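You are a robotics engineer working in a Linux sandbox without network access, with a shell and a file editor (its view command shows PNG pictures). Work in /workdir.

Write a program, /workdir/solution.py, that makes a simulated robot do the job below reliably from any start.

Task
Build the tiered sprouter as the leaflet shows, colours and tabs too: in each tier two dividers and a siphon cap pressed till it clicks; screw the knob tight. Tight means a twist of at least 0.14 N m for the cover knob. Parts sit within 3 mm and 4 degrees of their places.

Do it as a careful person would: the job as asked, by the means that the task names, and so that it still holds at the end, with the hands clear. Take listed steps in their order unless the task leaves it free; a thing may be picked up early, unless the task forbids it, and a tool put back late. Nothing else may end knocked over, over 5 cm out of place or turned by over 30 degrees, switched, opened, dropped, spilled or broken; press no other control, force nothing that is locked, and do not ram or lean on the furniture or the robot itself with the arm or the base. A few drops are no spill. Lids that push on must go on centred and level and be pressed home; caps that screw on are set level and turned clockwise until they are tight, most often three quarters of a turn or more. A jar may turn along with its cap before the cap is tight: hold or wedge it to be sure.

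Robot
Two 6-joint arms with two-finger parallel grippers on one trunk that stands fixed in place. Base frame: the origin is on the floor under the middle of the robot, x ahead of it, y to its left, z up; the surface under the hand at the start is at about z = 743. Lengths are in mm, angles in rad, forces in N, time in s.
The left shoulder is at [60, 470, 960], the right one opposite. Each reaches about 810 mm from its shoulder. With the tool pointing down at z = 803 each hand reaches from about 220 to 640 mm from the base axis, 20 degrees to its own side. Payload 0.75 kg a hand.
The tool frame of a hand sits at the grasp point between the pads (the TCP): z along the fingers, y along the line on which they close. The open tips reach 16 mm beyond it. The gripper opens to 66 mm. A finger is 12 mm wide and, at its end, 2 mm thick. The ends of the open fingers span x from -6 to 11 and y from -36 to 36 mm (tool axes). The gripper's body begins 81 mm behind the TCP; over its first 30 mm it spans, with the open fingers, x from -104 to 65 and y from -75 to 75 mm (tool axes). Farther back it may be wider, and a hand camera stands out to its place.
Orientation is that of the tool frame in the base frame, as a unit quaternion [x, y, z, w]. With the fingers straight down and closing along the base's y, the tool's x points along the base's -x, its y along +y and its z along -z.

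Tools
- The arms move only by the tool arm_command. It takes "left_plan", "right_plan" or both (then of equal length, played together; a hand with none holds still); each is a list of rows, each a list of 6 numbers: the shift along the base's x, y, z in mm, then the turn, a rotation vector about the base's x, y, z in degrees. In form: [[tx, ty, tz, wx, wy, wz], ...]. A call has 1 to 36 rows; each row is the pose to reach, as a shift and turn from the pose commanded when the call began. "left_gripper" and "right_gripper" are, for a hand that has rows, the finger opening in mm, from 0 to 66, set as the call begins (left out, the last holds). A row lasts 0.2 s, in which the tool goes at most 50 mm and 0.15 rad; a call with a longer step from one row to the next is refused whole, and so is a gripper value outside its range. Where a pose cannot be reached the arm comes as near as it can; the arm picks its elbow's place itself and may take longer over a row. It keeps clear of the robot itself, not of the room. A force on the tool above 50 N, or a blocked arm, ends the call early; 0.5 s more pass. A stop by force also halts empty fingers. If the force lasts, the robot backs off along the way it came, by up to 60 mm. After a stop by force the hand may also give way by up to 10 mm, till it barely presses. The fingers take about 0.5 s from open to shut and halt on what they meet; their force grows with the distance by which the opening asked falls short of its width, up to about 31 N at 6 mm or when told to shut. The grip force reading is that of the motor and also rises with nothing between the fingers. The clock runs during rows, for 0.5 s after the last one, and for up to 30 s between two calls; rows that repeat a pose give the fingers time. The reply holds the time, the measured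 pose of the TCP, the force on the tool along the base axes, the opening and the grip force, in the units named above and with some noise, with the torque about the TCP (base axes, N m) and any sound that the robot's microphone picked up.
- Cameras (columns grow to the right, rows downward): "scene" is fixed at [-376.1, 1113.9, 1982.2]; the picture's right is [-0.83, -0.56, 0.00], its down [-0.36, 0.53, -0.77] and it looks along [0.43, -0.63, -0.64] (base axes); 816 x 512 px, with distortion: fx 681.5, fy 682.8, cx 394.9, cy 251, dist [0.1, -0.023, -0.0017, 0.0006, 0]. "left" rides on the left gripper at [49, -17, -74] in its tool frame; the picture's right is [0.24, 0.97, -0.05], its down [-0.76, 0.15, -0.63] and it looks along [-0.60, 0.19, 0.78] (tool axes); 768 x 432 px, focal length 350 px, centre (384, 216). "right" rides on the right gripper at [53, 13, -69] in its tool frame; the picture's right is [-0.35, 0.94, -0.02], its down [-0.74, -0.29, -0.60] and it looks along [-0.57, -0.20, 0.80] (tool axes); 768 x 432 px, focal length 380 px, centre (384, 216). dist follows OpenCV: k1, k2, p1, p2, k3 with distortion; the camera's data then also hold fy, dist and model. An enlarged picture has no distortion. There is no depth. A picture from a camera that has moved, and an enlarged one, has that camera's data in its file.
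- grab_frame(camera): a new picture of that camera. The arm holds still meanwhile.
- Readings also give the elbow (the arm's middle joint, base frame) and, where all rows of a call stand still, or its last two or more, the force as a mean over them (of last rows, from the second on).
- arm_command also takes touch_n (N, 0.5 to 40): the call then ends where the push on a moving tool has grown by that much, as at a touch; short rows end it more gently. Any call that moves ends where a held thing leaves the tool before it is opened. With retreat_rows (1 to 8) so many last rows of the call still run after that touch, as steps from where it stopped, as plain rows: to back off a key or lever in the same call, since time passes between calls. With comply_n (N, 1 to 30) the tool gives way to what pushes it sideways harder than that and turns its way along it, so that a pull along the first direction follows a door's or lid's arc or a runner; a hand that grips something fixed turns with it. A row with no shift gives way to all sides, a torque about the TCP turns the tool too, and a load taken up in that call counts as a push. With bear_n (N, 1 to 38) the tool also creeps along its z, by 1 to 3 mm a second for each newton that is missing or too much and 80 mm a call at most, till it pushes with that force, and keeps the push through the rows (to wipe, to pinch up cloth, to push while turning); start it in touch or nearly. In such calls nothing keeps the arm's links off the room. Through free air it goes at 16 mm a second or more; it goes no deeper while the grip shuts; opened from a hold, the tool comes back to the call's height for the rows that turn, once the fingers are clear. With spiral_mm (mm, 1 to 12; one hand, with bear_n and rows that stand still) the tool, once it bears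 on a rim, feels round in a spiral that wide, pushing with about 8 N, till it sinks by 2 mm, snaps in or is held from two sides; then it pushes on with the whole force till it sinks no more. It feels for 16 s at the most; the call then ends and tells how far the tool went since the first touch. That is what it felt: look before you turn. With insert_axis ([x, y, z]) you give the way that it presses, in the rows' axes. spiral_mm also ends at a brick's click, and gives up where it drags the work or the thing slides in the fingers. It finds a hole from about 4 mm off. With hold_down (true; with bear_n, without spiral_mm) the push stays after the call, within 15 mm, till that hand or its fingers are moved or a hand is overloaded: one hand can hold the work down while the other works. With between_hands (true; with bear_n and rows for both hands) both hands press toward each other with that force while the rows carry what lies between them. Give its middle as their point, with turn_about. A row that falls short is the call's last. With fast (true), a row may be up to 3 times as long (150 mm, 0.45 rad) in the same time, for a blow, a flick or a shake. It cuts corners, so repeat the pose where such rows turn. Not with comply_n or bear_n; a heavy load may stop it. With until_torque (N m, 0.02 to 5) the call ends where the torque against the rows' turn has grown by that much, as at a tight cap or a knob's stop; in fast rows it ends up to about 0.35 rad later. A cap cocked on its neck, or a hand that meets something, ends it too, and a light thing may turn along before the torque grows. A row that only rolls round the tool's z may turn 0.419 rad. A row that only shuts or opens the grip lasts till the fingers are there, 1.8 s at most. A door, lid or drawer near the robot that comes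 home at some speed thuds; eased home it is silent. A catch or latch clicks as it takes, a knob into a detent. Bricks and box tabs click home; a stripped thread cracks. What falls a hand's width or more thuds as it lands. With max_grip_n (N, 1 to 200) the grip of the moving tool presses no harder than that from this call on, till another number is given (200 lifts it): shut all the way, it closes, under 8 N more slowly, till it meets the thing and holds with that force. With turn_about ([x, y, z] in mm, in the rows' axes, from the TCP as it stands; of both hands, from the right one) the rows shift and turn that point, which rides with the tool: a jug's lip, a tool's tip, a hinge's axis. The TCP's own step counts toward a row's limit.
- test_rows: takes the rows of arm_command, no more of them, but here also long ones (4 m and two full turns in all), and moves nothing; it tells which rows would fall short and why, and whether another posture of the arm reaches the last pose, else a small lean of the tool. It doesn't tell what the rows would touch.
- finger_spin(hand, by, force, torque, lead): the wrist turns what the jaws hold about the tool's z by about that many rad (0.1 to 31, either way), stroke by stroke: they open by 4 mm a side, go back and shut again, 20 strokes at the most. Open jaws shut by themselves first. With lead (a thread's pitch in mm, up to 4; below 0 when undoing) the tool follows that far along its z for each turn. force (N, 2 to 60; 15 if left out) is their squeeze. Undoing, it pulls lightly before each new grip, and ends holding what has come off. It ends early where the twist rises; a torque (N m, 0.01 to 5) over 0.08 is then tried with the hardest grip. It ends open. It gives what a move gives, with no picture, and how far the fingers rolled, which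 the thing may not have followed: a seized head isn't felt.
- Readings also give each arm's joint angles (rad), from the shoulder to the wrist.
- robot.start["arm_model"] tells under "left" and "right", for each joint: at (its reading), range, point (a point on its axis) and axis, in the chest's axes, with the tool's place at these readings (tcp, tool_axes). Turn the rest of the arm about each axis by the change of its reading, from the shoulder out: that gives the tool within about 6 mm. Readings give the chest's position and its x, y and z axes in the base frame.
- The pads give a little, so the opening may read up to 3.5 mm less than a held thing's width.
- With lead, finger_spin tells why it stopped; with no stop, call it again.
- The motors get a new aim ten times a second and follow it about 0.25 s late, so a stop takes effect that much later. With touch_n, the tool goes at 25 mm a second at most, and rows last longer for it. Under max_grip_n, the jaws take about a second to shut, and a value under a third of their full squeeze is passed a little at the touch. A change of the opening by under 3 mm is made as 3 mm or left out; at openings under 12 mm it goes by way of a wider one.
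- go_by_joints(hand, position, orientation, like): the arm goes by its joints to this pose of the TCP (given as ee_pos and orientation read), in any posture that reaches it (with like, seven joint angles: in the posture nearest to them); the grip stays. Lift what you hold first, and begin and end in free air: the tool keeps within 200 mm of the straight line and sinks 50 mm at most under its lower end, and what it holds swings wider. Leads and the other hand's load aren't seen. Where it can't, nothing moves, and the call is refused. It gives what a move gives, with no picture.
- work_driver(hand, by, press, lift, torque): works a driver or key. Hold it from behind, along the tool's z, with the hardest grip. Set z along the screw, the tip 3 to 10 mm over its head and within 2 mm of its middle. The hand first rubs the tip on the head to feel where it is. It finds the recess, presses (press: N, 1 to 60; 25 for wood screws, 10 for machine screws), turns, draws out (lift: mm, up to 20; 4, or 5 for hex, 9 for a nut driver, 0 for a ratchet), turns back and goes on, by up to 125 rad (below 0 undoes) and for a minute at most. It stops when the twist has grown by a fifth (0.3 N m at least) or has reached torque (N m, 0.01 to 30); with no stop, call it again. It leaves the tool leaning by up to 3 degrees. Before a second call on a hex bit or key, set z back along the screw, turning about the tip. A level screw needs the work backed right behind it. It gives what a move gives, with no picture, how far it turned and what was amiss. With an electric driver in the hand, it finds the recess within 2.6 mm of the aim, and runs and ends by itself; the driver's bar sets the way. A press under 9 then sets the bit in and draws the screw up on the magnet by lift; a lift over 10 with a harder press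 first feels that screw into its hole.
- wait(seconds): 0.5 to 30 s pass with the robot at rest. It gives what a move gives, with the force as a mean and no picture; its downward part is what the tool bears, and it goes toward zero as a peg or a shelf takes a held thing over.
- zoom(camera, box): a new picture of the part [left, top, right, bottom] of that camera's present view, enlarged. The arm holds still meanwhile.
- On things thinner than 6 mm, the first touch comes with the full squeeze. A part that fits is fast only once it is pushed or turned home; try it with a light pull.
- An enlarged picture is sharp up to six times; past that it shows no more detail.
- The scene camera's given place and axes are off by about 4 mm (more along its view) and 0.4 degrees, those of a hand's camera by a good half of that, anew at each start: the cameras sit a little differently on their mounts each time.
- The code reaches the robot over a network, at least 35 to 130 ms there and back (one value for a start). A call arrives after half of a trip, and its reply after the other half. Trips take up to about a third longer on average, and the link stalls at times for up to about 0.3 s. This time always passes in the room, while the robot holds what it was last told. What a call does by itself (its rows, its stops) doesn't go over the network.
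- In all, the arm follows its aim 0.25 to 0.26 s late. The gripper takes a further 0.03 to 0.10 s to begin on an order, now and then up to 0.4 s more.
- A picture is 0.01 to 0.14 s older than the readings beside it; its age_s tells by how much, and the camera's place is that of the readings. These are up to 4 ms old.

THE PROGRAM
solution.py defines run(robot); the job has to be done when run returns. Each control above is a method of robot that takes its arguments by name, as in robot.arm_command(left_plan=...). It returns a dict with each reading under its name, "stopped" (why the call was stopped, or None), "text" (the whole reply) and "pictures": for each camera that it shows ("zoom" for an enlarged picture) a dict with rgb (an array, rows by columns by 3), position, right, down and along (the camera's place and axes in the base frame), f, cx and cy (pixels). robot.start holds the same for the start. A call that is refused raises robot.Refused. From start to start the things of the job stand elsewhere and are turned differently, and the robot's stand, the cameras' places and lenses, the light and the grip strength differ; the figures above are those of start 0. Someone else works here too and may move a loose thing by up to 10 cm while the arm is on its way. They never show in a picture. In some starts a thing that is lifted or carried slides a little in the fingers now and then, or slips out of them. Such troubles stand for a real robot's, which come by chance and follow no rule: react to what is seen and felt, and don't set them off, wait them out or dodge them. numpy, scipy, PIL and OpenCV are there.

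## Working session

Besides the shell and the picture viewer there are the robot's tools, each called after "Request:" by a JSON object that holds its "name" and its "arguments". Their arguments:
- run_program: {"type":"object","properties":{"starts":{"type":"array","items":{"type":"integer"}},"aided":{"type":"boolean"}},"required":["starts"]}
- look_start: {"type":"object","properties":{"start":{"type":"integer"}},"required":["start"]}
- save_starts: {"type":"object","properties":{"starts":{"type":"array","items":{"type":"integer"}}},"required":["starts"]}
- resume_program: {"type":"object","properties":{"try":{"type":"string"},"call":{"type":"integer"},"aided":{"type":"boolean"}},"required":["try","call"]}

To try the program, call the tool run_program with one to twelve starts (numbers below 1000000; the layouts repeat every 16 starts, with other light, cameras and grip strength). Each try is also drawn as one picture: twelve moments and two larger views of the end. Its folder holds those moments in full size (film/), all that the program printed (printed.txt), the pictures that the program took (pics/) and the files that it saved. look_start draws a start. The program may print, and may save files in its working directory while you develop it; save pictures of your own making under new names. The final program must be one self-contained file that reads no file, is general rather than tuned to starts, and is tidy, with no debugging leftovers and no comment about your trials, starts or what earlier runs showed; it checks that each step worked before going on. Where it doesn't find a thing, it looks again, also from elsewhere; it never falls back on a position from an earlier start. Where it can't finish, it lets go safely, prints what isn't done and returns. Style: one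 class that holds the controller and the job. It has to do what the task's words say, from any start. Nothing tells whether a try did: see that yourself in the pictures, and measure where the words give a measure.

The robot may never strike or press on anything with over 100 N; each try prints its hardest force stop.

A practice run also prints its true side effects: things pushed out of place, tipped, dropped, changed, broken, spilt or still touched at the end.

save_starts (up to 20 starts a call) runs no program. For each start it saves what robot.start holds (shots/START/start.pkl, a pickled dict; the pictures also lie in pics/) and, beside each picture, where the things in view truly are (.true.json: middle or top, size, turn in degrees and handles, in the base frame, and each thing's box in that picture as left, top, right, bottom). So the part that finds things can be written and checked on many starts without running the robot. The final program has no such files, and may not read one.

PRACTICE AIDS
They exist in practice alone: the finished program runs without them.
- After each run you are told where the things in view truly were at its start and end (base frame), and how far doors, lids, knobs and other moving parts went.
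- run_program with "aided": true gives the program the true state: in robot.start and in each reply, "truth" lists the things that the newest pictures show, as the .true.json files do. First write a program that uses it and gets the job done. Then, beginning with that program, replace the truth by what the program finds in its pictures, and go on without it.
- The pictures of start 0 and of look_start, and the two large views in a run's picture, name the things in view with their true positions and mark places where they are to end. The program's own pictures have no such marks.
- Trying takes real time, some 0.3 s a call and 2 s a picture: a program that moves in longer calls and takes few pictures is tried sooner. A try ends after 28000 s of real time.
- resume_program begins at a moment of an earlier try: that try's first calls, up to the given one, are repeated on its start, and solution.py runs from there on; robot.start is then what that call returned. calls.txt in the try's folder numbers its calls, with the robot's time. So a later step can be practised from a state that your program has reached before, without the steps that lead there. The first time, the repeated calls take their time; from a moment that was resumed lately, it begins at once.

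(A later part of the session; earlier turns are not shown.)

View /workdir/tmp/sc0.png

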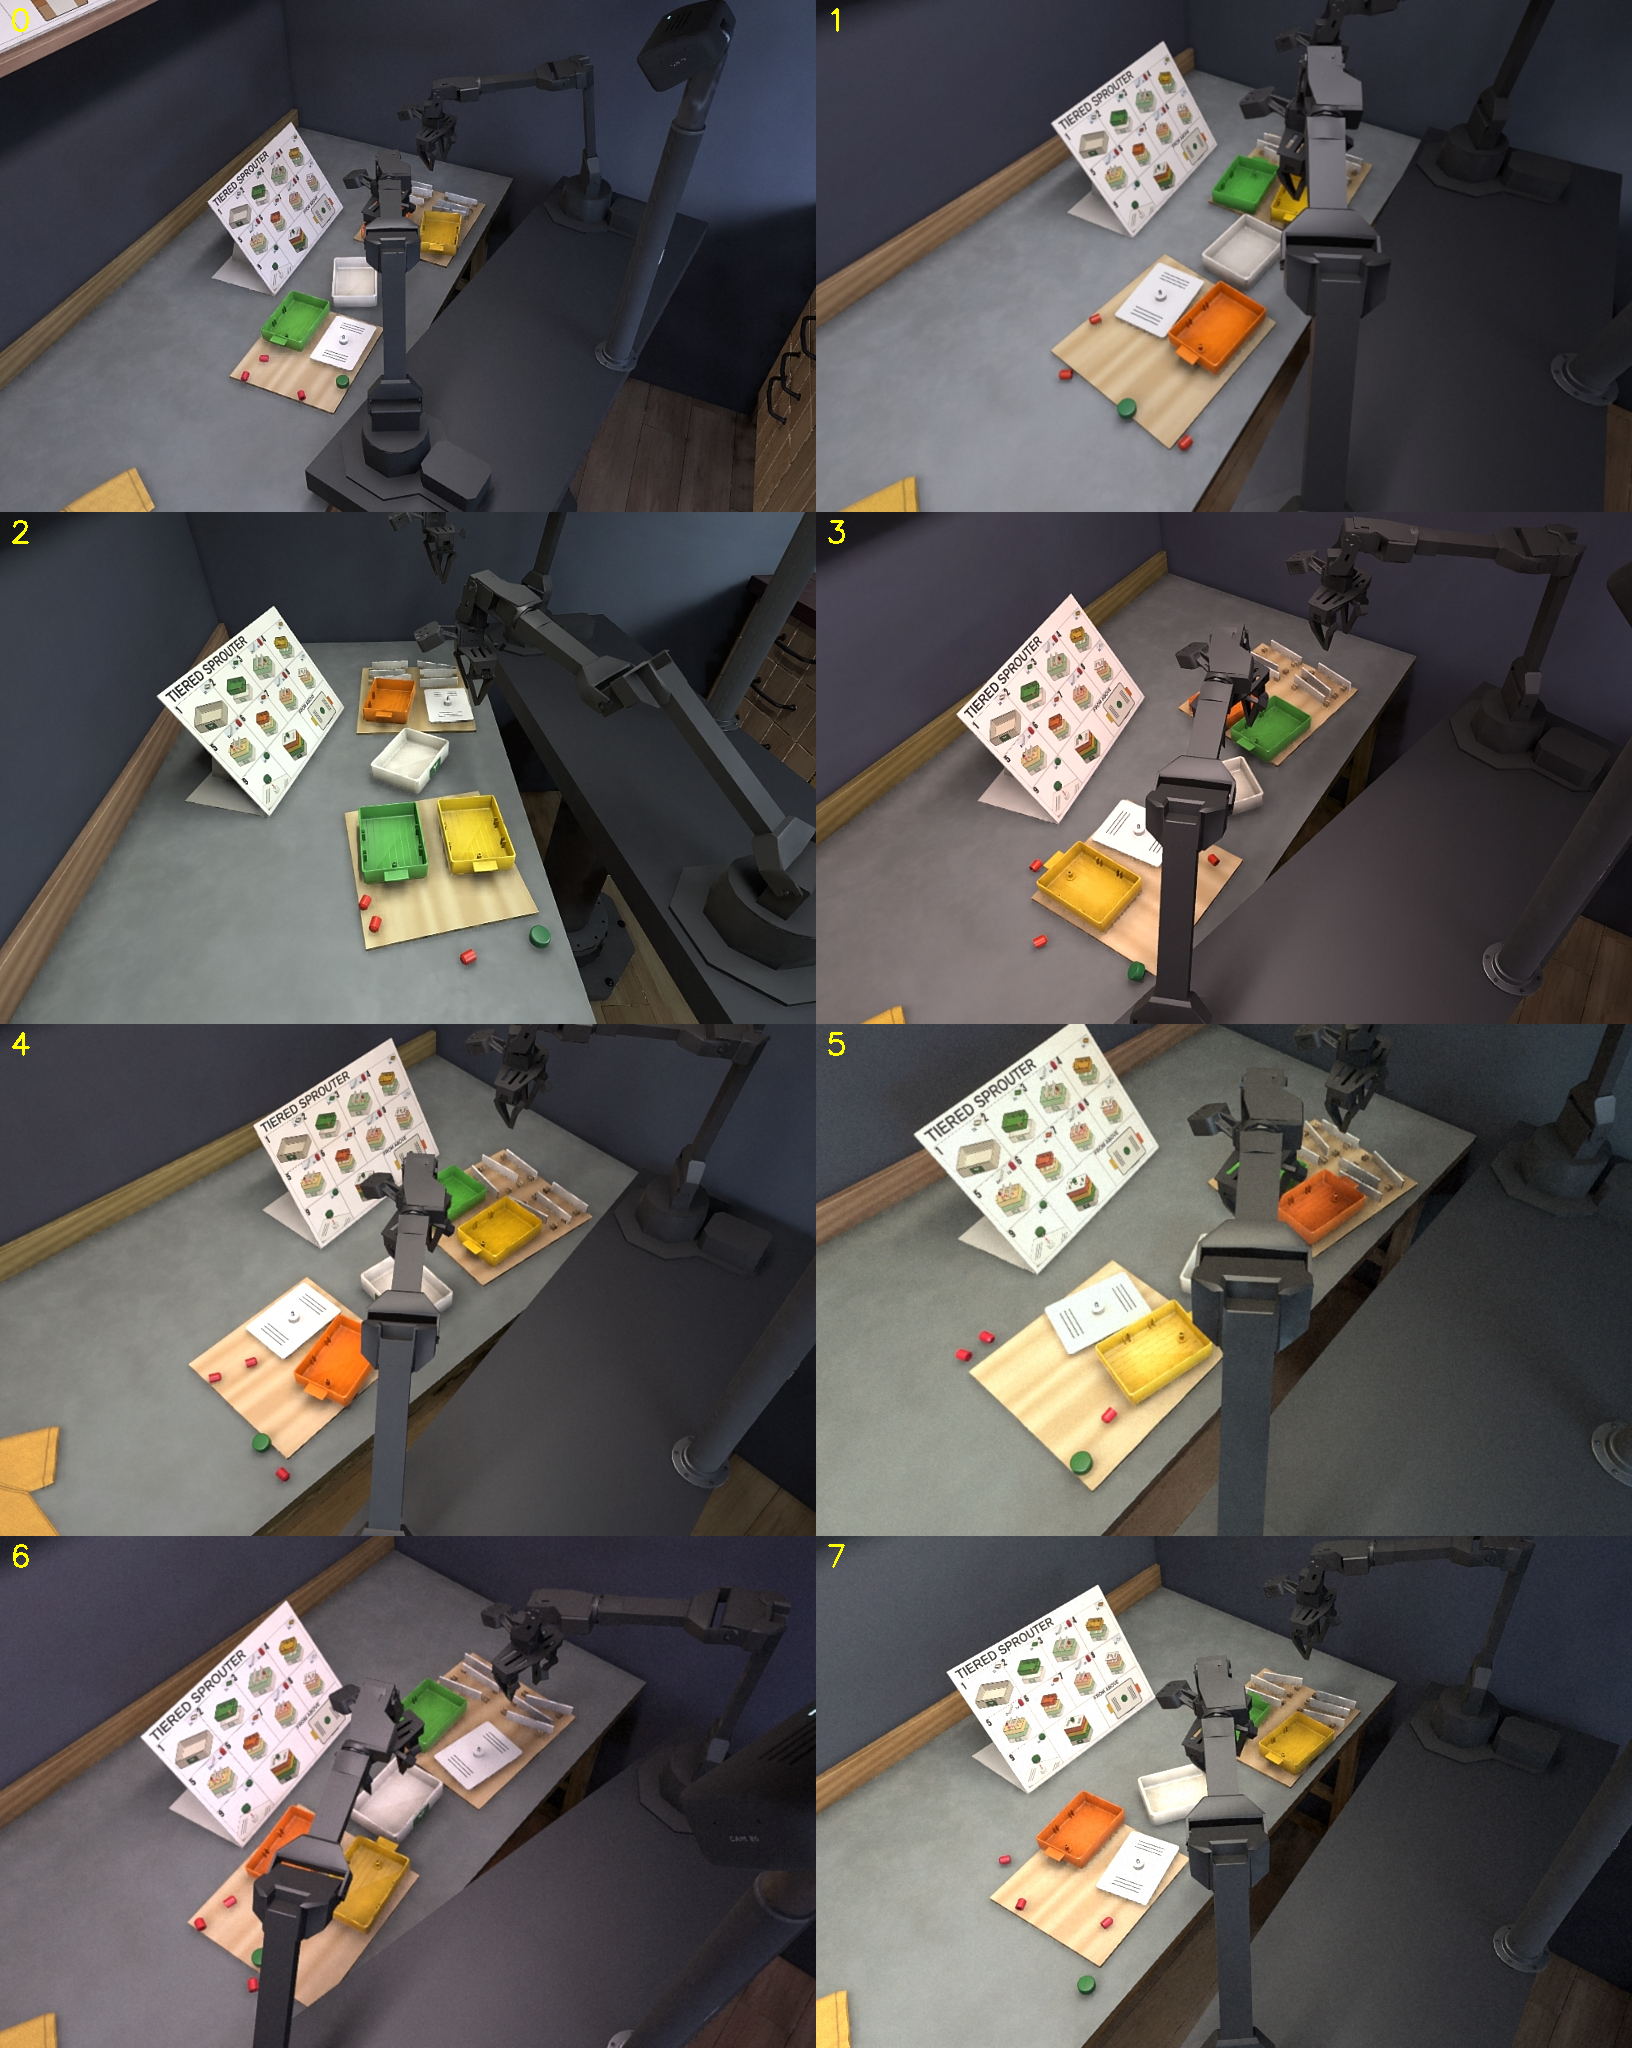

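View /workdir/tmp/sc1.png

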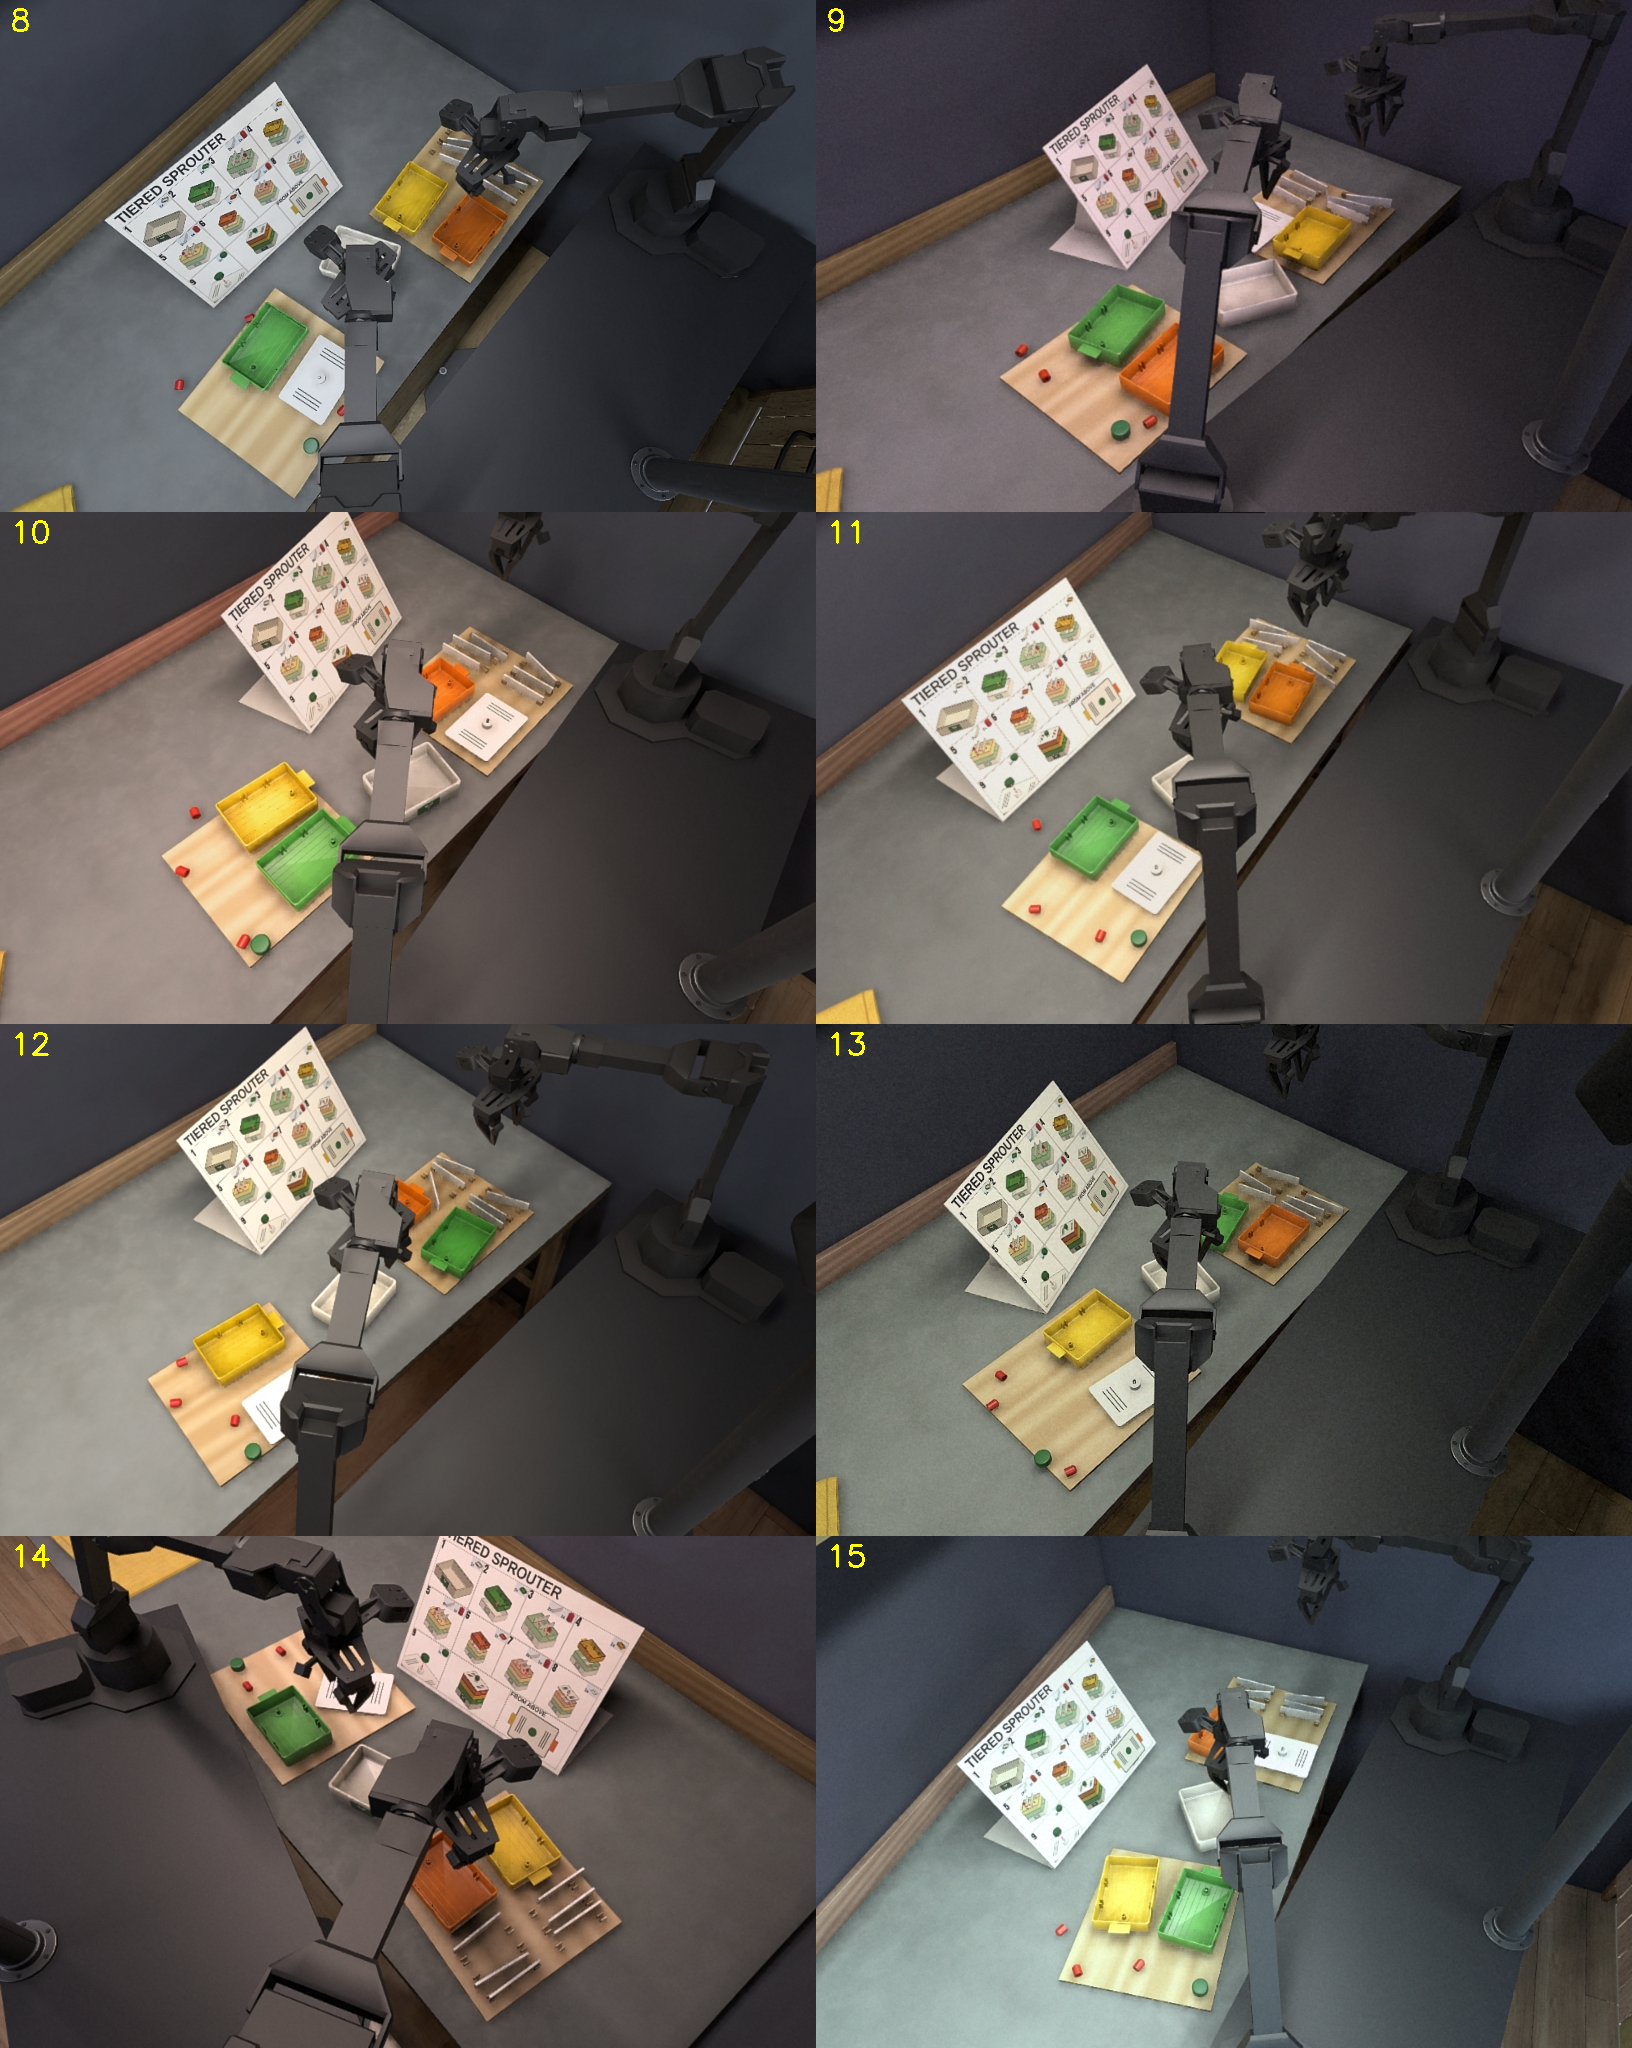

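```bash
cd /workdir && cat > tmp/tr.py <<'E'
import json
def things(s):
    out={}
    for c in ['scene','left','right']:
        for t in json.load(open(f'shots/{s}/pics/000_{c}.true.json'))['things']:
            out[(t['name'],tuple(t['centre']))]=t
    return sorted(out.values(),key=lambda t:t['name'])
if __name__=='__main__':
  for s in range(20):
    T=things(s)
    print(s,' | '.join(f"{t['name'].split()[0][:3]}{t['name'].split()[1][:3] if ' ' in t['name'] else ''} {t['centre'][0]:.0f},{t['centre'][1]:.0f},{t['centre'][2]:.0f} y{t['yaw']:.0f}"+(f" t{t['tilt']}" if t['tilt'] else '') for t in T if t['name']!='bed divider'))
  for s in range(20):
    T=things(s)
    print(s,{t['name'][:12]:t['size'] for t in T if 'orange' not in t['name'] and 'yellow' not in t['name']}.values())
E
python3 tmp/tr.py
```

```text
0 covkno 285,352,761 y-162 | divboa 467,-269,753 y-81 | gretie 489,279,772 y101 | oratie 534,-190,772 y-73 | sipcap 483,399,760 y-14 t90 | sipcap 481,463,760 y129 t90 | sipcap 340,431,760 y-74 t90 | sprbas 462,69,765 y125 | sprcov 358,253,767 y-78 | yeltie 376,-219,772 y115
1 covkno 420,372,749 y-33 | divboa 428,-344,741 y-90 | gretie 520,-262,761 y-85 | oratie 365,166,760 y81 | sipcap 591,253,747 y-144 t90 | sipcap 563,370,739 y-150 t90 | sipcap 304,371,739 y166 t89 | sprbas 415,-53,753 y83 | sprcov 507,146,755 y-89 | yeltie 370,-260,761 y99
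2 covkno 335,407,759 y-142 | divboa 417,-341,759 y-97 | gretie 545,202,778 y89 | oratie 491,-285,779 y73 | sipcap 604,308,765 y-30 t89 | sipcap 591,350,765 y-24 t89 | sipcap 455,422,758 y-71 t90 | sprbas 470,-48,771 y-127 | sprcov 336,-271,774 y85 | yeltie 389,207,778 y88
3 covkno 251,392,750 y101 t47 | gretie 473,-195,765 y91 | oratie 607,-191,765 y85 | sipboa 395,263,740 y11 | sipcap 563,383,744 y105 t90 | sipcap 423,470,744 y-15 t89 | sipcap 318,141,752 y171 t90 | sprbas 433,11,758 y65 | sprcov 474,196,760 y-162 | yeltie 446,348,765 y10
4 covkno 418,379,751 y20 t8 | gretie 517,-303,769 y79 | oratie 410,179,768 y99 | sipboa 493,210,743 y-96 | sipcap 553,273,756 y-113 t90 | sipcap 582,337,756 y-114 t90 | sipcap 347,399,748 y175 t90 | sprbas 423,-43,761 y167 | sprcov 559,150,764 y86 | yeltie 359,-287,769 y79
5 covkno 363,449,760 y88 | divboa 449,-266,751 y-100 | gretie 525,-186,770 y85 | oratie 386,-204,770 y-100 | sipcap 656,403,750 y12 t90 | sipcap 657,447,750 y-161 t90 | sipcap 388,375,758 y-83 t90 | sprbas 417,42,763 y-160 | sprcov 546,252,766 y72 | yeltie 405,244,771 y-103
6 covkno 330,362,759 y-147 | divboa 508,-304,751 y-81 | gretie 582,-211,771 y104 | oratie 466,209,770 y114 | sipcap 464,350,757 y-88 t90 | sipcap 459,415,757 y-12 t90 | sipcap 301,397,749 y-22 t90 | sprbas 445,-31,763 y-75 | sprcov 433,-246,766 y90 | yeltie 333,130,770 y-67
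7 covkno 400,420,753 y76 | divboa 462,-359,753 y-94 | gretie 540,-303,771 y-90 | oratie 626,177,772 y93 | sipcap 718,301,751 y46 t90 | sipcap 611,362,760 y-66 t90 | sipcap 447,307,760 y-99 t90 | sprbas 520,-28,764 y52 | sprcov 476,174,767 y-80 | yeltie 377,-291,771 y82
8 covkno 314,396,759 y161 | divboa 442,-249,751 y-86 | gretie 526,322,770 y98 | oratie 362,-185,771 y92 | sipcap 606,294,758 y-28 t90 | sipcap 616,489,750 y-48 t90 | sipcap 313,307,758 y77 t90 | sprbas 509,31,763 y21 | sprcov 393,288,765 y99 | yeltie 516,-154,771 y97
9 covkno 310,389,758 y-14 | divboa 476,-269,750 y-82 | gretie 491,258,769 y108 | oratie 342,240,769 y-81 | sipcap 587,399,749 y-65 t90 | sipcap 500,407,756 y-51 t90 | sipcap 290,344,756 y-80 t90 | sprbas 386,9,762 y64 | sprcov 533,-167,765 y97 | yeltie 402,-201,769 y101
10 covkno 384,337,759 y-55 | divboa 384,-355,751 y-96 | gretie 413,170,769 y-99 | oratie 454,-289,770 y-102 | sipcap 668,230,749 y-24 t90 | sipcap 590,326,757 y-75 t90 | sipcap 412,349,757 y-152 t90 | sprbas 360,-60,763 y-111 | sprcov 316,-280,765 y84 | yeltie 549,137,769 y-104
11 covkno 292,391,763 y69 | gretie 484,267,773 y-90 | oratie 373,-263,772 y-83 | sipboa 411,328,749 y-89 | sipcap 609,308,753 y-32 t90 | sipcap 485,447,761 y-102 t90 | sipcap 352,424,761 y-85 t90 | sprbas 401,53,765 y72 | sprcov 345,266,768 y89 | yeltie 501,-263,772 y-81
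12 covkno 371,358,750 y-126 | divboa 497,-291,742 y-89 | gretie 414,-240,760 y100 | oratie 577,-219,760 y-87 | sipcap 612,341,749 y-109 t90 | sipcap 549,397,749 y47 t90 | sipcap 442,343,749 y142 t90 | sprbas 478,6,753 y100 | sprcov 401,249,756 y83 | yeltie 553,231,760 y-99
13 covkno 401,392,757 y21 | gretie 486,-264,766 y-79 | oratie 353,-283,766 y89 | sipboa 462,224,743 y-98 | sipcap 588,313,755 y-179 t90 | sipcap 553,365,755 y80 t90 | sipcap 348,381,755 y63 t90 | sprbas 445,-65,759 y-22 | sprcov 364,189,762 y74 | yeltie 520,150,767 y83
14 covkno 235,475,753 y96 | divboa 468,-211,746 y-82 | gretie 274,279,764 y100 | oratie 394,-150,764 y101 | sipcap 453,484,752 y-28 t90 | sipcap 329,477,752 y158 t90 | sipcap 235,412,752 y-103 t90 | sprbas 373,69,757 y-57 | sprcov 428,306,759 y-35 | yeltie 533,-153,764 y-85
15 covkno 257,341,763 y-51 | gretie 340,199,774 y-80 | oratie 527,-264,773 y-92 | sipboa 404,257,749 y-75 | sipcap 565,361,753 y-102 t90 | sipcap 482,416,761 y174 t90 | sipcap 383,354,761 y83 t90 | sprbas 430,-25,766 y-44 | sprcov 371,-274,769 y-172 | yeltie 481,247,774 y114
16 covkno 285,352,761 y-162 | divboa 468,-269,753 y-81 | gretie 489,279,772 y101 | oratie 534,-190,772 y-73 | sipcap 482,399,760 y-14 t90 | sipcap 481,463,760 y129 t90 | sipcap 340,431,760 y-74 t90 | sprbas 462,69,765 y125 | sprcov 358,253,767 y-78 | yeltie 376,-219,772 y115
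17 covkno 420,372,749 y-33 | divboa 428,-344,741 y-90 | gretie 520,-262,761 y-85 | oratie 365,166,760 y81 | sipcap 591,253,747 y-144 t90 | sipcap 563,370,739 y-150 t90 | sipcap 304,371,739 y166 t89 | sprbas 415,-53,753 y83 | sprcov 507,146,755 y-89 | yeltie 370,-260,761 y99
18 covkno 335,407,759 y-142 | divboa 417,-341,759 y-97 | gretie 545,202,778 y89 | oratie 491,-285,779 y73 | sipcap 604,308,765 y-30 t89 | sipcap 591,350,765 y-24 t89 | sipcap 459,390,757 y103 t89 | sprbas 470,-48,771 y-127 | sprcov 336,-271,774 y85 | yeltie 389,207,778 y88
19 divboa 561,-298,746 y-86 | gretie 473,-195,765 y91 | oratie 607,-191,765 y85 | sipboa 395,263,740 y11 | sipcap 563,383,744 y105 t90 | sipcap 414,444,744 y61 t89 | sipcap 318,141,752 y147 t90 | sprbas 433,11,758 y65 | sprcov 474,196,760 y-162 | yeltie 446,348,765 y10
0 dict_values([[4.0, 103.0, 24.0], [30.0, 30.0, 19.0], [321.0, 291.0, 19.0], [168.0, 110.0, 40.0], [16.0, 16.0, 20.0], [156.0, 118.0, 42.0], [150.0, 110.0, 31.0]])
1 dict_values([[4.0, 110.0, 26.0], [32.0, 32.0, 20.0], [344.0, 312.0, 20.0], [181.0, 118.0, 43.0], [17.0, 17.0, 22.0], [168.0, 127.0, 45.0], [161.0, 118.0, 33.0]])
2 dict_values([[4.0, 108.0, 25.0], [32.0, 32.0, 20.0], [336.0, 305.0, 20.0], [177.0, 116.0, 42.0], [17.0, 17.0, 21.0], [164.0, 124.0, 44.0], [158.0, 116.0, 33.0]])
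3 dict_values([[4.0, 107.0, 25.0], [31.0, 31.0, 20.0], [176.0, 115.0, 42.0], [293.0, 283.0, 8.0], [17.0, 17.0, 21.0], [163.0, 123.0, 44.0], [157.0, 115.0, 32.0]])
4 dict_values([[4.0, 108.0, 25.0], [31.0, 31.0, 20.0], [176.0, 115.0, 42.0], [300.0, 290.0, 8.0], [17.0, 17.0, 21.0], [164.0, 124.0, 44.0], [157.0, 115.0, 33.0]])
5 dict_values([[4.0, 106.0, 25.0], [31.0, 31.0, 20.0], [330.0, 299.0, 20.0], [173.0, 113.0, 41.0], [16.0, 16.0, 21.0], [161.0, 121.0, 43.0], [155.0, 113.0, 32.0]])
6 dict_values([[4.0, 111.0, 26.0], [32.0, 32.0, 20.0], [345.0, 313.0, 20.0], [181.0, 119.0, 43.0], [17.0, 17.0, 22.0], [168.0, 127.0, 45.0], [162.0, 119.0, 33.0]])
7 dict_values([[4.0, 104.0, 24.0], [30.0, 30.0, 19.0], [323.0, 293.0, 19.0], [170.0, 111.0, 40.0], [16.0, 16.0, 20.0], [158.0, 119.0, 42.0], [152.0, 111.0, 31.0]])
8 dict_values([[4.0, 106.0, 25.0], [31.0, 31.0, 20.0], [332.0, 301.0, 20.0], [174.0, 114.0, 41.0], [17.0, 17.0, 21.0], [162.0, 122.0, 44.0], [156.0, 114.0, 32.0]])
9 dict_values([[4.0, 106.0, 25.0], [31.0, 31.0, 20.0], [330.0, 299.0, 20.0], [173.0, 114.0, 41.0], [17.0, 17.0, 21.0], [161.0, 122.0, 43.0], [155.0, 114.0, 32.0]])
10 dict_values([[4.0, 106.0, 25.0], [31.0, 31.0, 20.0], [331.0, 300.0, 20.0], [174.0, 114.0, 41.0], [17.0, 17.0, 21.0], [161.0, 122.0, 43.0], [155.0, 114.0, 32.0]])
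11 dict_values([[4.0, 99.0, 23.0], [29.0, 29.0, 18.0], [162.0, 106.0, 39.0], [284.0, 275.0, 8.0], [15.0, 15.0, 19.0], [151.0, 114.0, 41.0], [145.0, 106.0, 30.0]])
12 dict_values([[4.0, 99.0, 23.0], [29.0, 29.0, 18.0], [310.0, 281.0, 18.0], [163.0, 107.0, 39.0], [16.0, 16.0, 19.0], [151.0, 114.0, 41.0], [145.0, 107.0, 30.0]])
13 dict_values([[4.0, 98.0, 23.0], [29.0, 29.0, 18.0], [160.0, 105.0, 38.0], [325.0, 314.0, 9.0], [15.0, 15.0, 19.0], [149.0, 112.0, 40.0], [143.0, 105.0, 30.0]])
14 dict_values([[4.0, 100.0, 23.0], [29.0, 29.0, 18.0], [311.0, 282.0, 18.0], [163.0, 107.0, 39.0], [16.0, 16.0, 19.0], [151.0, 114.0, 41.0], [146.0, 107.0, 30.0]])
15 dict_values([[4.0, 106.0, 25.0], [31.0, 31.0, 20.0], [173.0, 113.0, 41.0], [307.0, 296.0, 8.0], [16.0, 16.0, 21.0], [161.0, 121.0, 43.0], [155.0, 113.0, 32.0]])
16 dict_values([[4.0, 103.0, 24.0], [30.0, 30.0, 19.0], [321.0, 291.0, 19.0], [168.0, 110.0, 40.0], [16.0, 16.0, 20.0], [156.0, 118.0, 42.0], [150.0, 110.0, 31.0]])
17 dict_values([[4.0, 110.0, 26.0], [32.0, 32.0, 20.0], [344.0, 312.0, 20.0], [181.0, 118.0, 43.0], [17.0, 17.0, 22.0], [168.0, 127.0, 45.0], [161.0, 118.0, 33.0]])
18 dict_values([[4.0, 108.0, 25.0], [32.0, 32.0, 20.0], [336.0, 305.0, 20.0], [177.0, 116.0, 42.0], [17.0, 17.0, 21.0], [164.0, 124.0, 44.0], [158.0, 116.0, 33.0]])
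19 dict_values([[4.0, 107.0, 25.0], [335.0, 304.0, 20.0], [176.0, 115.0, 42.0], [293.0, 283.0, 8.0], [17.0, 17.0, 21.0], [163.0, 123.0, 44.0], [157.0, 115.0, 32.0]])
```

```bash
cd /workdir && cat > solution.py <<'E'
import numpy as np, time
def run(robot):
    print([m for m in dir(robot) if not m.startswith('_')])
    print(robot.start.keys())
    print(robot.start.get('truth'))
    t=time.time()
    r=robot.zoom(camera='scene',box=[140,80,360,320]); print(time.time()-t, r['text'][:1500], r.keys(), {k:v for k,v in r['pictures']['zoom'].items() if k!='rgb'}, r['pictures']['zoom']['rgb'].shape)
    r=robot.zoom(camera='scene',box=[340,270,530,390])
    r=robot.zoom(camera='scene',box=[340,140,490,240])
    r=robot.zoom(camera='scene',box=[340,200,480,290])
    r=robot.zoom(camera='scene',box=[340,370,560,470])
    t=time.time()
    r=robot.arm_command(left_plan=[[0,0,10,0,0,0]]); print(time.time()-t, r['text'], r.keys(), r['pictures'].keys())
    print(r.get('truth'))
    t=time.time()
    r=robot.grab_frame(camera='left'); print(time.time()-t, r['text'], r.keys(), r['pictures'].keys())
    print(r.get('truth'))
    r=robot.test_rows(left_plan=[[0,0,10,0,0,0],[600,0,0,0,0,0]]); print(r)
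E
```

```text
(no output)
```

Request:
{"name": "run_program", "arguments": {"starts": [2], "aided": true}}

```text
start 2: the program ran to its end; ended at 1 s after 8 calls; force stops 0; side effects: none; picture: runs/002_start2/film.png
truly, at the start (base frame, mm): sprouter base middle [470.0, -48.0, 771.0], turned -127.0 degrees; green tier middle [545.0, 202.0, 778.0], turned 89.0 degrees; bed divider middle [338.0, -382.0, 770.0], turned 85.0 degrees; bed divider middle [329.0, -436.0, 770.0], turned 83.0 degrees; yellow tier middle [389.0, 207.0, 778.0], turned 88.0 degrees; bed divider middle [333.0, -472.0, 770.0], turned -117.0 degrees; bed divider middle [466.0, -419.0, 770.0], turned 93.0 degrees; orange tier middle [491.0, -285.0, 779.0], turned 73.0 degrees; bed divider middle [479.0, -454.0, 770.0], turned 83.0 degrees; bed divider middle [464.0, -505.0, 770.0], turned 85.0 degrees; sprouter cover middle [336.0, -271.0, 774.0], turned 85.0 degrees; siphon cap middle [604.0, 308.0, 765.0], turned -30.0 degrees; siphon cap middle [591.0, 350.0, 765.0], turned -24.0 degrees; siphon cap middle [455.0, 422.0, 758.0], turned -71.0 degrees; cover knob middle [335.0, 407.0, 759.0], turned -142.0 degrees; divider board middle [417.0, -341.0, 759.0], turned -97.0 degrees
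truly, at the end (base frame, mm): sprouter base middle [470.0, -48.0, 771.0], turned -127.0 degrees; green tier middle [545.0, 202.0, 778.0], turned 89.0 degrees; bed divider middle [338.0, -382.0, 770.0], turned 85.0 degrees; bed divider middle [329.0, -436.0, 770.0], turned 83.0 degrees; yellow tier middle [389.0, 207.0, 778.0], turned 88.0 degrees; bed divider middle [333.0, -472.0, 770.0], turned -117.0 degrees; bed divider middle [466.0, -419.0, 770.0], turned 93.0 degrees; orange tier middle [491.0, -285.0, 779.0], turned 73.0 degrees; bed divider middle [479.0, -454.0, 770.0], turned 83.0 degrees; bed divider middle [464.0, -505.0, 770.0], turned 85.0 degrees; sprouter cover middle [336.0, -271.0, 774.0], turned 85.0 degrees; siphon cap middle [604.0, 308.0, 765.0], turned -30.0 degrees; siphon cap middle [591.0, 350.0, 765.0], turned -24.0 degrees; siphon cap middle [455.0, 422.0, 758.0], turned -71.0 degrees; cover knob middle [335.0, 407.0, 759.0], turned -142.0 degrees; divider board middle [417.0, -341.0, 759.0], turned -97.0 degrees
r posture reaches the last pose from here)', 'left hand would fall short': 'row 1, 2 (row 1: the arm is stretched; short by 11.0 mm and 0.0 rad; no clear posture reaches the last pose from here)', 'truth': [{'name': 'sprouter base', 'centre': [470.0, -48.0, 771.0], 'size': [164.0, 124.0, 44.0], 'yaw': -127.0, 'tilt': 0, 'foot_top_z': [749.0, 793.0]}, {'name': 'green tier', 'centre': [545.0, 202.0, 778.0], 'size': [177.0, 116.0, 42.0], 'yaw': 89.0, 'tilt': 0, 'foot_top_z': [757.0, 799.0]}, {'name': 'bed divider', 'centre': [338.0, -382.0, 770.0], 'size': [4.0, 108.0, 25.0], 'yaw': 85.0, 'tilt': 0, 'foot_top_z': [758.0, 783.0]}, {'name': 'bed divider', 'centre': [329.0, -436.0, 770.0], 'size': [4.0, 108.0, 25.0], 'yaw': 83.0, 'tilt':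 0, 'foot_top_z': [758.0, 783.0]}, {'name': 'yellow tier', 'centre': [389.0, 207.0, 778.0], 'size': [177.0, 116.0, 42.0], 'yaw': 88.0, 'tilt': 0, 'foot_top_z': [757.0, 799.0]}, {'name': 'bed divider', 'centre': [333.0, -472.0, 770.0], 'size': [4.0, 108.0, 25.0], 'yaw': -117.0, 'tilt': 0, 'foot_top_z': [758.0, 783.0]}, {'name': 'bed divider', 'centre': [466.0, -419.0, 770.0], 'size': [4.0, 108.0, 25.0], 'yaw': 93.0, 'tilt': 0, 'foot_top_z': [758.0, 783.0]}, {'name': 'orange tier', 'centre': [491.0, -285.0, 779.0], 'size': [177.0, 116.0, 42.0], 'yaw': 73.0, 'tilt': 0, 'foot_top_z': [758.0, 800.0]}, {'name': 'bed divider', 'centre': [479.0, -454.0, 770.0], 'size': [4.0, 108.0, 25.0], 'yaw': 83.0, 'tilt': 0, 'foot_top_z': [758.0, 783.0]}, {'name': 'bed divider', 'centre': [464.0, -505.0, 770.0], 'size': [4.0, 108.0, 25.0], 'yaw': 85.0, 'tilt': 0, 'foot_top_z': [758.0, 783.0]}, {'name': 'sprouter cover', 'centre': [336.0, -271.0, 774.0], 'size': [158.0, 116.0, 33.0], 'yaw': 85.0, 'tilt': 0, 'foot_top_z': [758.0, 790.0]}, {'name': 'siphon cap', 'centre': [604.0, 308.0, 765.0], 'size': [17.0, 17.0, 21.0], 'yaw': -30.0, 'tilt': 89, 'foot_top_z': [754.0, 777.0]}, {'name': 'siphon cap', 'centre': [591.0, 350.0, 765.0], 'size': [17.0, 17.0, 21.0], 'yaw': -24.0, 'tilt': 89, 'foot_top_z': [754.0, 777.0]}, {'name': 'siphon cap', 'centre': [455.0, 422.0, 758.0], 'size': [17.0, 17.0, 21.0], 'yaw': -71.0, 'tilt': 90, 'foot_top_z': [749.0, 766.0]}, {'name': 'cover knob', 'centre': [335.0, 407.0, 759.0], 'size': [32.0, 32.0, 20.0], 'yaw': -142.0, 'tilt': 0, 'foot_top_z': [749.0, 769.0]}, {'name': 'divider board', 'centre': [417.0, -341.0, 759.0], 'size': [336.0, 305.0, 20.0], 'yaw': -97.0, 'tilt': 0, 'foot_top_z': [749.0, 769.0]}], 'pictures': {}}
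```

```bash
cd /workdir && ls -R runs/002_start2; cut -c1-1800 runs/002_start2/printed.txt; cat runs/002_start2/calls.txt
```

```text
runs/002_start2:
calls.txt
film
film.png
pics
printed.txt
solution.py

runs/002_start2/film:
00_0s.png
01_0s.png
02_0s.png
03_0s.png
04_0s.png
05_0s.png
06_1s.png
07_1s.png
08_1s.png
09_1s.png
10_1s.png
11_1s.png

runs/002_start2/pics:
000_left.json
000_left.png
000_right.json
000_right.png
000_scene.json
000_scene.png
001_zoom.json
001_zoom.png
002_zoom.json
002_zoom.png
003_zoom.json
003_zoom.png
004_zoom.json
004_zoom.png
005_zoom.json
005_zoom.png
007_left.json
007_left.png
['Refused', 'start']
dict_keys(['stopped', 'text', 'clock', 'left_ee_pos', 'left_orientation', 'left_force', 'left_torque', 'left_width', 'left_grasp_force', 'left_joint angles', 'left_elbow', 'right_ee_pos', 'right_orientation', 'right_force', 'right_torque', 'right_width', 'right_grasp_force', 'right_joint angles', 'right_elbow', 'chest position', 'chest axes', 'truth', 'pictures', 'arm_model'])
[{'name': 'sprouter base', 'centre': [470.0, -48.0, 771.0], 'size': [164.0, 124.0, 44.0], 'yaw': -127.0, 'tilt': 0, 'foot_top_z': [749.0, 793.0]}, {'name': 'green tier', 'centre': [545.0, 202.0, 778.0], 'size': [177.0, 116.0, 42.0], 'yaw': 89.0, 'tilt': 0, 'foot_top_z': [757.0, 799.0]}, {'name': 'bed divider', 'centre': [338.0, -382.0, 770.0], 'size': [4.0, 108.0, 25.0], 'yaw': 85.0, 'tilt': 0, 'foot_top_z': [758.0, 783.0]}, {'name': 'bed divider', 'centre': [329.0, -436.0, 770.0], 'size': [4.0, 108.0, 25.0], 'yaw': 83.0, 'tilt': 0, 'foot_top_z': [758.0, 783.0]}, {'name': 'yellow tier', 'centre': [389.0, 207.0, 778.0], 'size': [177.0, 116.0, 42.0], 'yaw': 88.0, 'tilt': 0, 'foot_top_z': [757.0, 799.0]}, {'name': 'bed divider', 'centre': [333.0, -472.0, 770.0], 'size': [4.0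, 108.0, 25.0], 'yaw': -117.0, 'tilt': 0, 'foot_top_z': [758.0, 783.0]}, {'name': 'bed divider', 'centre': [466.0, -419.0, 770.0], 'size': [4.0, 108.0, 25.0], 'yaw': 93.0, 'tilt': 0, 'foot_top_z': [758.0, 783.0]}, {'name': 'orange tier', 'centre': [491.0, -285.0, 779.0], 'size': [177.0, 116.0, 42.0], 'yaw': 73.0, 'tilt': 0, 'foot_top_z': [758.0, 800.0]}, {'name': 'bed divider', 'centre': [479.0, -454.0, 770.0], 'size': [4.0, 108.0, 25.0], 'yaw': 83.0, 'tilt': 0, 'foot_top_z': [758.0, 783.0]}, {'name': 'bed divider', 'centre': [464.0, -505.0, 770.0], 'size': [4.0, 108.0, 25.0], 'yaw': 85.0, 'tilt': 0, 'foot_top_z': [758.0, 783.0]}, {'name': 'sprouter cover', 'centre': [336.0, -271.0, 774.0], 'size': [158.0, 116.0, 33.0], 'yaw': 85.0, 'tilt': 0, 'foot_top_z': [758.0, 790.0]}, {'name': 'siphon cap', 'centre': [604.0, 308.0, 765.0], 'size': [17.0, 17.0, 21.0], 'yaw': -30.0, 'tilt': 89, 'foot_top_z': [754.0, 777.0]}, {'name': 'siphon cap', 'centre': [591.0, 350.0, 765.0], 'size': [17.0, 17.0, 21.0], 'yaw': -
0.9529168605804443 2.15 times; it has an f, cx and cy of its own dict_keys(['stopped', 'text', '2.15 times; it has an f, cx and cy of its own', 'truth', 'pictures']) {'position': array([ 597.6,  763.3, 1447.2]), 'right': array([-0.9873,  0.1589,  0.    ]), 'down': array([ 0.1024,  0.6365, -0.7644]), 'along': array([-0.1214, -0.7547, -0.6447]), 'f': 991.9, 'cx': 744.7, 'cy': 370.3, 'age_s': 0.029} (510, 816, 3)
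0.5930743217468262 clock: 1.2
left_ee_pos: [353.2, -9.5, 980.8]
left_orientation: [0.001, 1.0, 0.003, -0.003]
left_force: [-3.6, 5.4, -1.2]
left_torque: [-0.17, -0.05, -0.01]
left_width: 66.0
left_grasp_force: 0.1
left_joint angles: [1.021, 0.958, 0.0, 0.283, 0.002, 1.908, 1.019]
left_elbow: [206.1, 231.2, 1083.8]
right_ee_pos: [355.2, -363.3, 1077.2]
right_orientation: [0.0, 1.0, -0.002, -0.005]
right_force: [2.3, 0.8, 1.2]
right_torque: [-0.02, 0.14, 0.03]
right_width: 66.0
right_grasp_force: 0.0
right_joint angles: [0.347, -0.143, 0.0, 1.676, 0.0, 1.62, 0.346]
right_elbow: [74.8, -464.0, 1265.0]
left joints allow a turn about the tool's z of: [0.0, -0.349]
chest position: [0.1, -0.1, 959.9]
chest axes: [[1.0, 0.0, 0.0], [0.0, 1.0, 0.0], [0.0, 0.0, 1.0]] dict_keys(['stopped', 'text', 'clock', 'left_ee_pos', 'left_orientation', 'left_force', 'left_torque', 'left_width', 'left_grasp_force', 'left_joint angles', 'left_elbow', 'right_ee_pos', 'right_orientation', 'right_force', 'right_torque', 'right_width', 'right_grasp_force', 'right_joint angles', 'right_elbow', "left joints allow a turn about the tool's z of", 'chest position', 'chest axes', 'truth', 'pictures']) dict_keys([])
[{'name': 'sprouter base', 'centre': [470.0, -48.0, 771.0], 'size': [164.0, 124.0, 44.0], 'yaw': -127.0, 'tilt': 0, 'foot_top_z': [749.0, 793.0]}, {'name': 'green tier', 'centre': [545.0, 202.0, 778.0], 'size': [177.0, 116.0, 42.0], 'yaw': 89.0, 'tilt': 0, 'foot_top_z': [757.0, 799.0]}, {'name': 'bed divider', 'centre': [338.0, -382.0, 770.0], 'size': [4.0, 108.0, 25.0], 'yaw': 85.0, 'tilt': 0, 'foot_top_z': [758.0, 783.0]}, {'name': 'bed divider', 'centre': [329.0, -436.0, 770.0], 'size': [4.0, 108.0, 25.0], 'yaw': 83.0, 'tilt': 0, 'foot_top_z': [758.0, 783.0]}, {'name': 'yellow tier', 'centre':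 [389.0, 207.0, 778.0], 'size': [177.0, 116.0, 42.0], 'yaw': 88.0, 'tilt': 0, 'foot_top_z': [757.0, 799.0]}, {'name': 'bed divider', 'centre': [333.0, -472.0, 770.0], 'size': [4.0, 108.0, 25.0], 'yaw': -117.0, 'tilt': 0, 'foot_top_z': [758.0, 783.0]}, {'name': 'bed divider', 'centre': [466.0, -419.0, 770.0], 'size': [4.0, 108.0, 25.0], 'yaw': 93.0, 'tilt': 0, 'foot_top_z': [758.0, 783.0]}, {'name': 'orange tier', 'centre': [491.0, -285.0, 779.0], 'size': [177.0, 116.0, 42.0], 'yaw': 73.0, 'tilt': 0, 'foot_top_z': [758.0, 800.0]}, {'name': 'bed divider', 'centre': [479.0, -454.0, 770.0], 'size': [4.0, 108.0, 25.0], 'yaw': 83.0, 'tilt': 0, 'foot_top_z': [758.0, 783.0]}, {'name': 'bed divider', 'centre': [464.0, -505.0, 770.0], 'size': [4.0, 108.0, 25.0], 'yaw': 85.0, 'tilt': 0, 'foot_top_z': [758.0, 783.0]}, {'name': 'sprouter cover', 'centre': [336.0, -271.0, 774.0], 'size': [158.0, 116.0, 33.0], 'yaw': 85.0, 'tilt': 0, 'foot_top_z': [758.0, 790.0]}, {'name': 'siphon cap', 'centre': [604.0, 308.0, 765.0], 'size': [17.0, 17.0, 21.0], 'yaw': -30.0, 'tilt': 89, 'foot_top_z': [754.0, 777.0]}, {'name': 'siphon cap', 'centre': [591.0, 350.0, 765.0], 'size': [17.0, 17.0, 21.0], 'yaw': -
0.6188302040100098 taken dict_keys(['stopped', 'text', 'taken', 'truth', 'pictures']) dict_keys(['left'])
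[{'name': 'sprouter base', 'centre': [470.0, -48.0, 771.0], 'size': [164.0, 124.0, 44.0], 'yaw': -127.0, 'tilt': 0, 'foot_top_z': [749.0, 793.0]}, {'name': 'green tier', 'centre': [545.0, 202.0, 778.0], 'size': [177.0, 116.0, 42.0], 'yaw': 89.0, 'tilt': 0, 'foot_top_z': [757.0, 799.0]}, {'name': 'bed divider', 'centre': [338.0, -382.0, 770.0], 'size': [4.0, 108.0, 25.0], 'yaw': 85.0, 'tilt': 0, 'foot_top_z': [758.0, 783.0]}, {'name': 'bed divider', 'centre': [329.0, -436.0, 770.0], 'size': [4.0, 108.0, 25.0], 'yaw': 83.0, 'tilt': 0, 'foot_top_z': [758.0, 783.0]}, {'name': 'yellow tier', 'centre': [389.0, 207.0, 778.0], 'size': [177.0, 116.0, 42.0], 'yaw': 88.0, 'tilt': 0, 'foot_top_z': [757.0, 799.0]}, {'name': 'bed divider', 'centre': [333.0, -472.0, 770.0], 'size': [4.0, 108.0, 25.0], 'yaw': -117.0, 'tilt': 0, 'foot_top_z': [758.0, 783.0]}, {'name': 'bed divider', 'centre': [466.0, -419.0, 770.0], 'size': [4.0, 108.0, 25.0], 'yaw': 93.0, 'tilt': 0, 'foot_top_z': [758.0, 783.0]}, {'name': 'orange tier', 'centre': [491.0, -285.0, 779.0], 'size': [177.0, 116.0, 42.0], 'yaw': 73.0, 'tilt': 0, 'foot_top_z': [758.0, 800.0]}, {'name': 'bed divider', 'centre': [479.0, -454.0, 770.0], 'size': [4.0, 108.0, 25.0], 'yaw': 83.0, 'tilt': 0, 'foot_top_z': [758.0, 783.0]}, {'name': 'bed divider', 'centre': [464.0, -505.0, 770.0], 'size': [4.0, 108.0, 25.0], 'yaw': 85.0, 'tilt': 0, 'foot_top_z': [758.0, 783.0]}, {'name': 'sprouter cover', 'centre': [336.0, -271.0, 774.0], 'size': [158.0, 116.0, 33.0], 'yaw': 85.0, 'tilt': 0, 'foot_top_z': [758.0, 790.0]}, {'name': 'siphon cap', 'centre': [604.0, 308.0, 765.0], 'size': [17.0, 17.0, 21.0], 'yaw': -30.0, 'tilt': 89, 'foot_top_z': [754.0, 777.0]}, {'name': 'siphon cap', 'centre': [591.0, 350.0, 765.0], 'size': [17.0, 17.0, 21.0], 'yaw': -
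{'stopped': None, 'text': 'left hand would fall short: row 1, 2 (row 1: the arm is stretched; short by 11.0 mm and 0.0 rad; no clear posture reaches the last pose from here)', 'left hand would fall short': 'row 1, 2 (row 1: the arm is stretched; short by 11.0 mm and 0.0 rad; no clear posture reaches the last pose from here)', 'truth': [{'name': 'sprouter base', 'centre': [470.0, -48.0, 771.0], 'size': [164.0, 124.0, 44.0], 'yaw': -127.0, 'tilt': 0, 'foot_top_z': [749.0, 793.0]}, {'name': 'green tier', 'centre': [545.0, 202.0, 778.0], 'size': [177.0, 116.0, 42.0], 'yaw': 89.0, 'tilt': 0, 'foot_top_z': [757.0, 799.0]}, {'name': 'bed divider', 'centre': [338.0, -382.0, 770.0], 'size': [4.0, 108.0, 25.0], 'yaw': 85.0, 'tilt': 0, 'foot_top_z': [758.0, 783.0]}, {'name': 'bed divider', 'centre': [329.0, -436.0, 770.0], 'size': [4.0, 108.0, 25.0], 'yaw': 83.0, 'tilt': 0, 'foot_top_z': [758.0, 783.0]}, {'name': 'yellow tier', 'centre': [389.0, 207.0, 778.0], 'size': [177.0, 116.0, 42.0], 'yaw': 88.0, 'tilt': 0, 'foot_top_z': [757.0, 799.0]}, {'name': 'bed divider', 'centre': [333.0, -472.0, 770.0], 'size': [4.0, 108.0, 25.0], 'yaw': -117.0, 'tilt': 0, 'foot_top_z': [758.0, 783.0]}, {'name': 'bed divider', 'centre': [466.0, -419.0, 770.0], 'size': [4.0, 108.0, 25.0], 'yaw': 93.0, 'tilt': 0, 'foot_top_z': [758.0, 783.0]}, {'name': 'orange tier', 'centre': [491.0, -285.0, 779.0], 'size': [177.0, 116.0, 42.0], 'yaw': 73.0, 'tilt': 0, 'foot_top_z': [758.0, 800.0]}, {'name': 'bed divider', 'centre': [479.0, -454.0, 770.0], 'size': [4.0, 108.0, 25.0], 'yaw': 83.0, 'tilt': 0, 'foot_top_z': [758.0, 783.0]}, {'name': 'bed divider', 'centre': [464.0, -505.0, 770.0], 'size': [4.0, 108.0, 25.0], 'yaw': 85.0, 'tilt': 0, 'foot_top_z': [758.0, 783.0]}, {'name': 'sprouter cover', 'centre': [336.
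1 0.1 s zoom
2 0.2 s zoom
3 0.2 s zoom
4 0.3 s zoom
5 0.4 s zoom
6 1.2 s arm_command
7 1.3 s grab_frame
8 1.4 s test_rows
```

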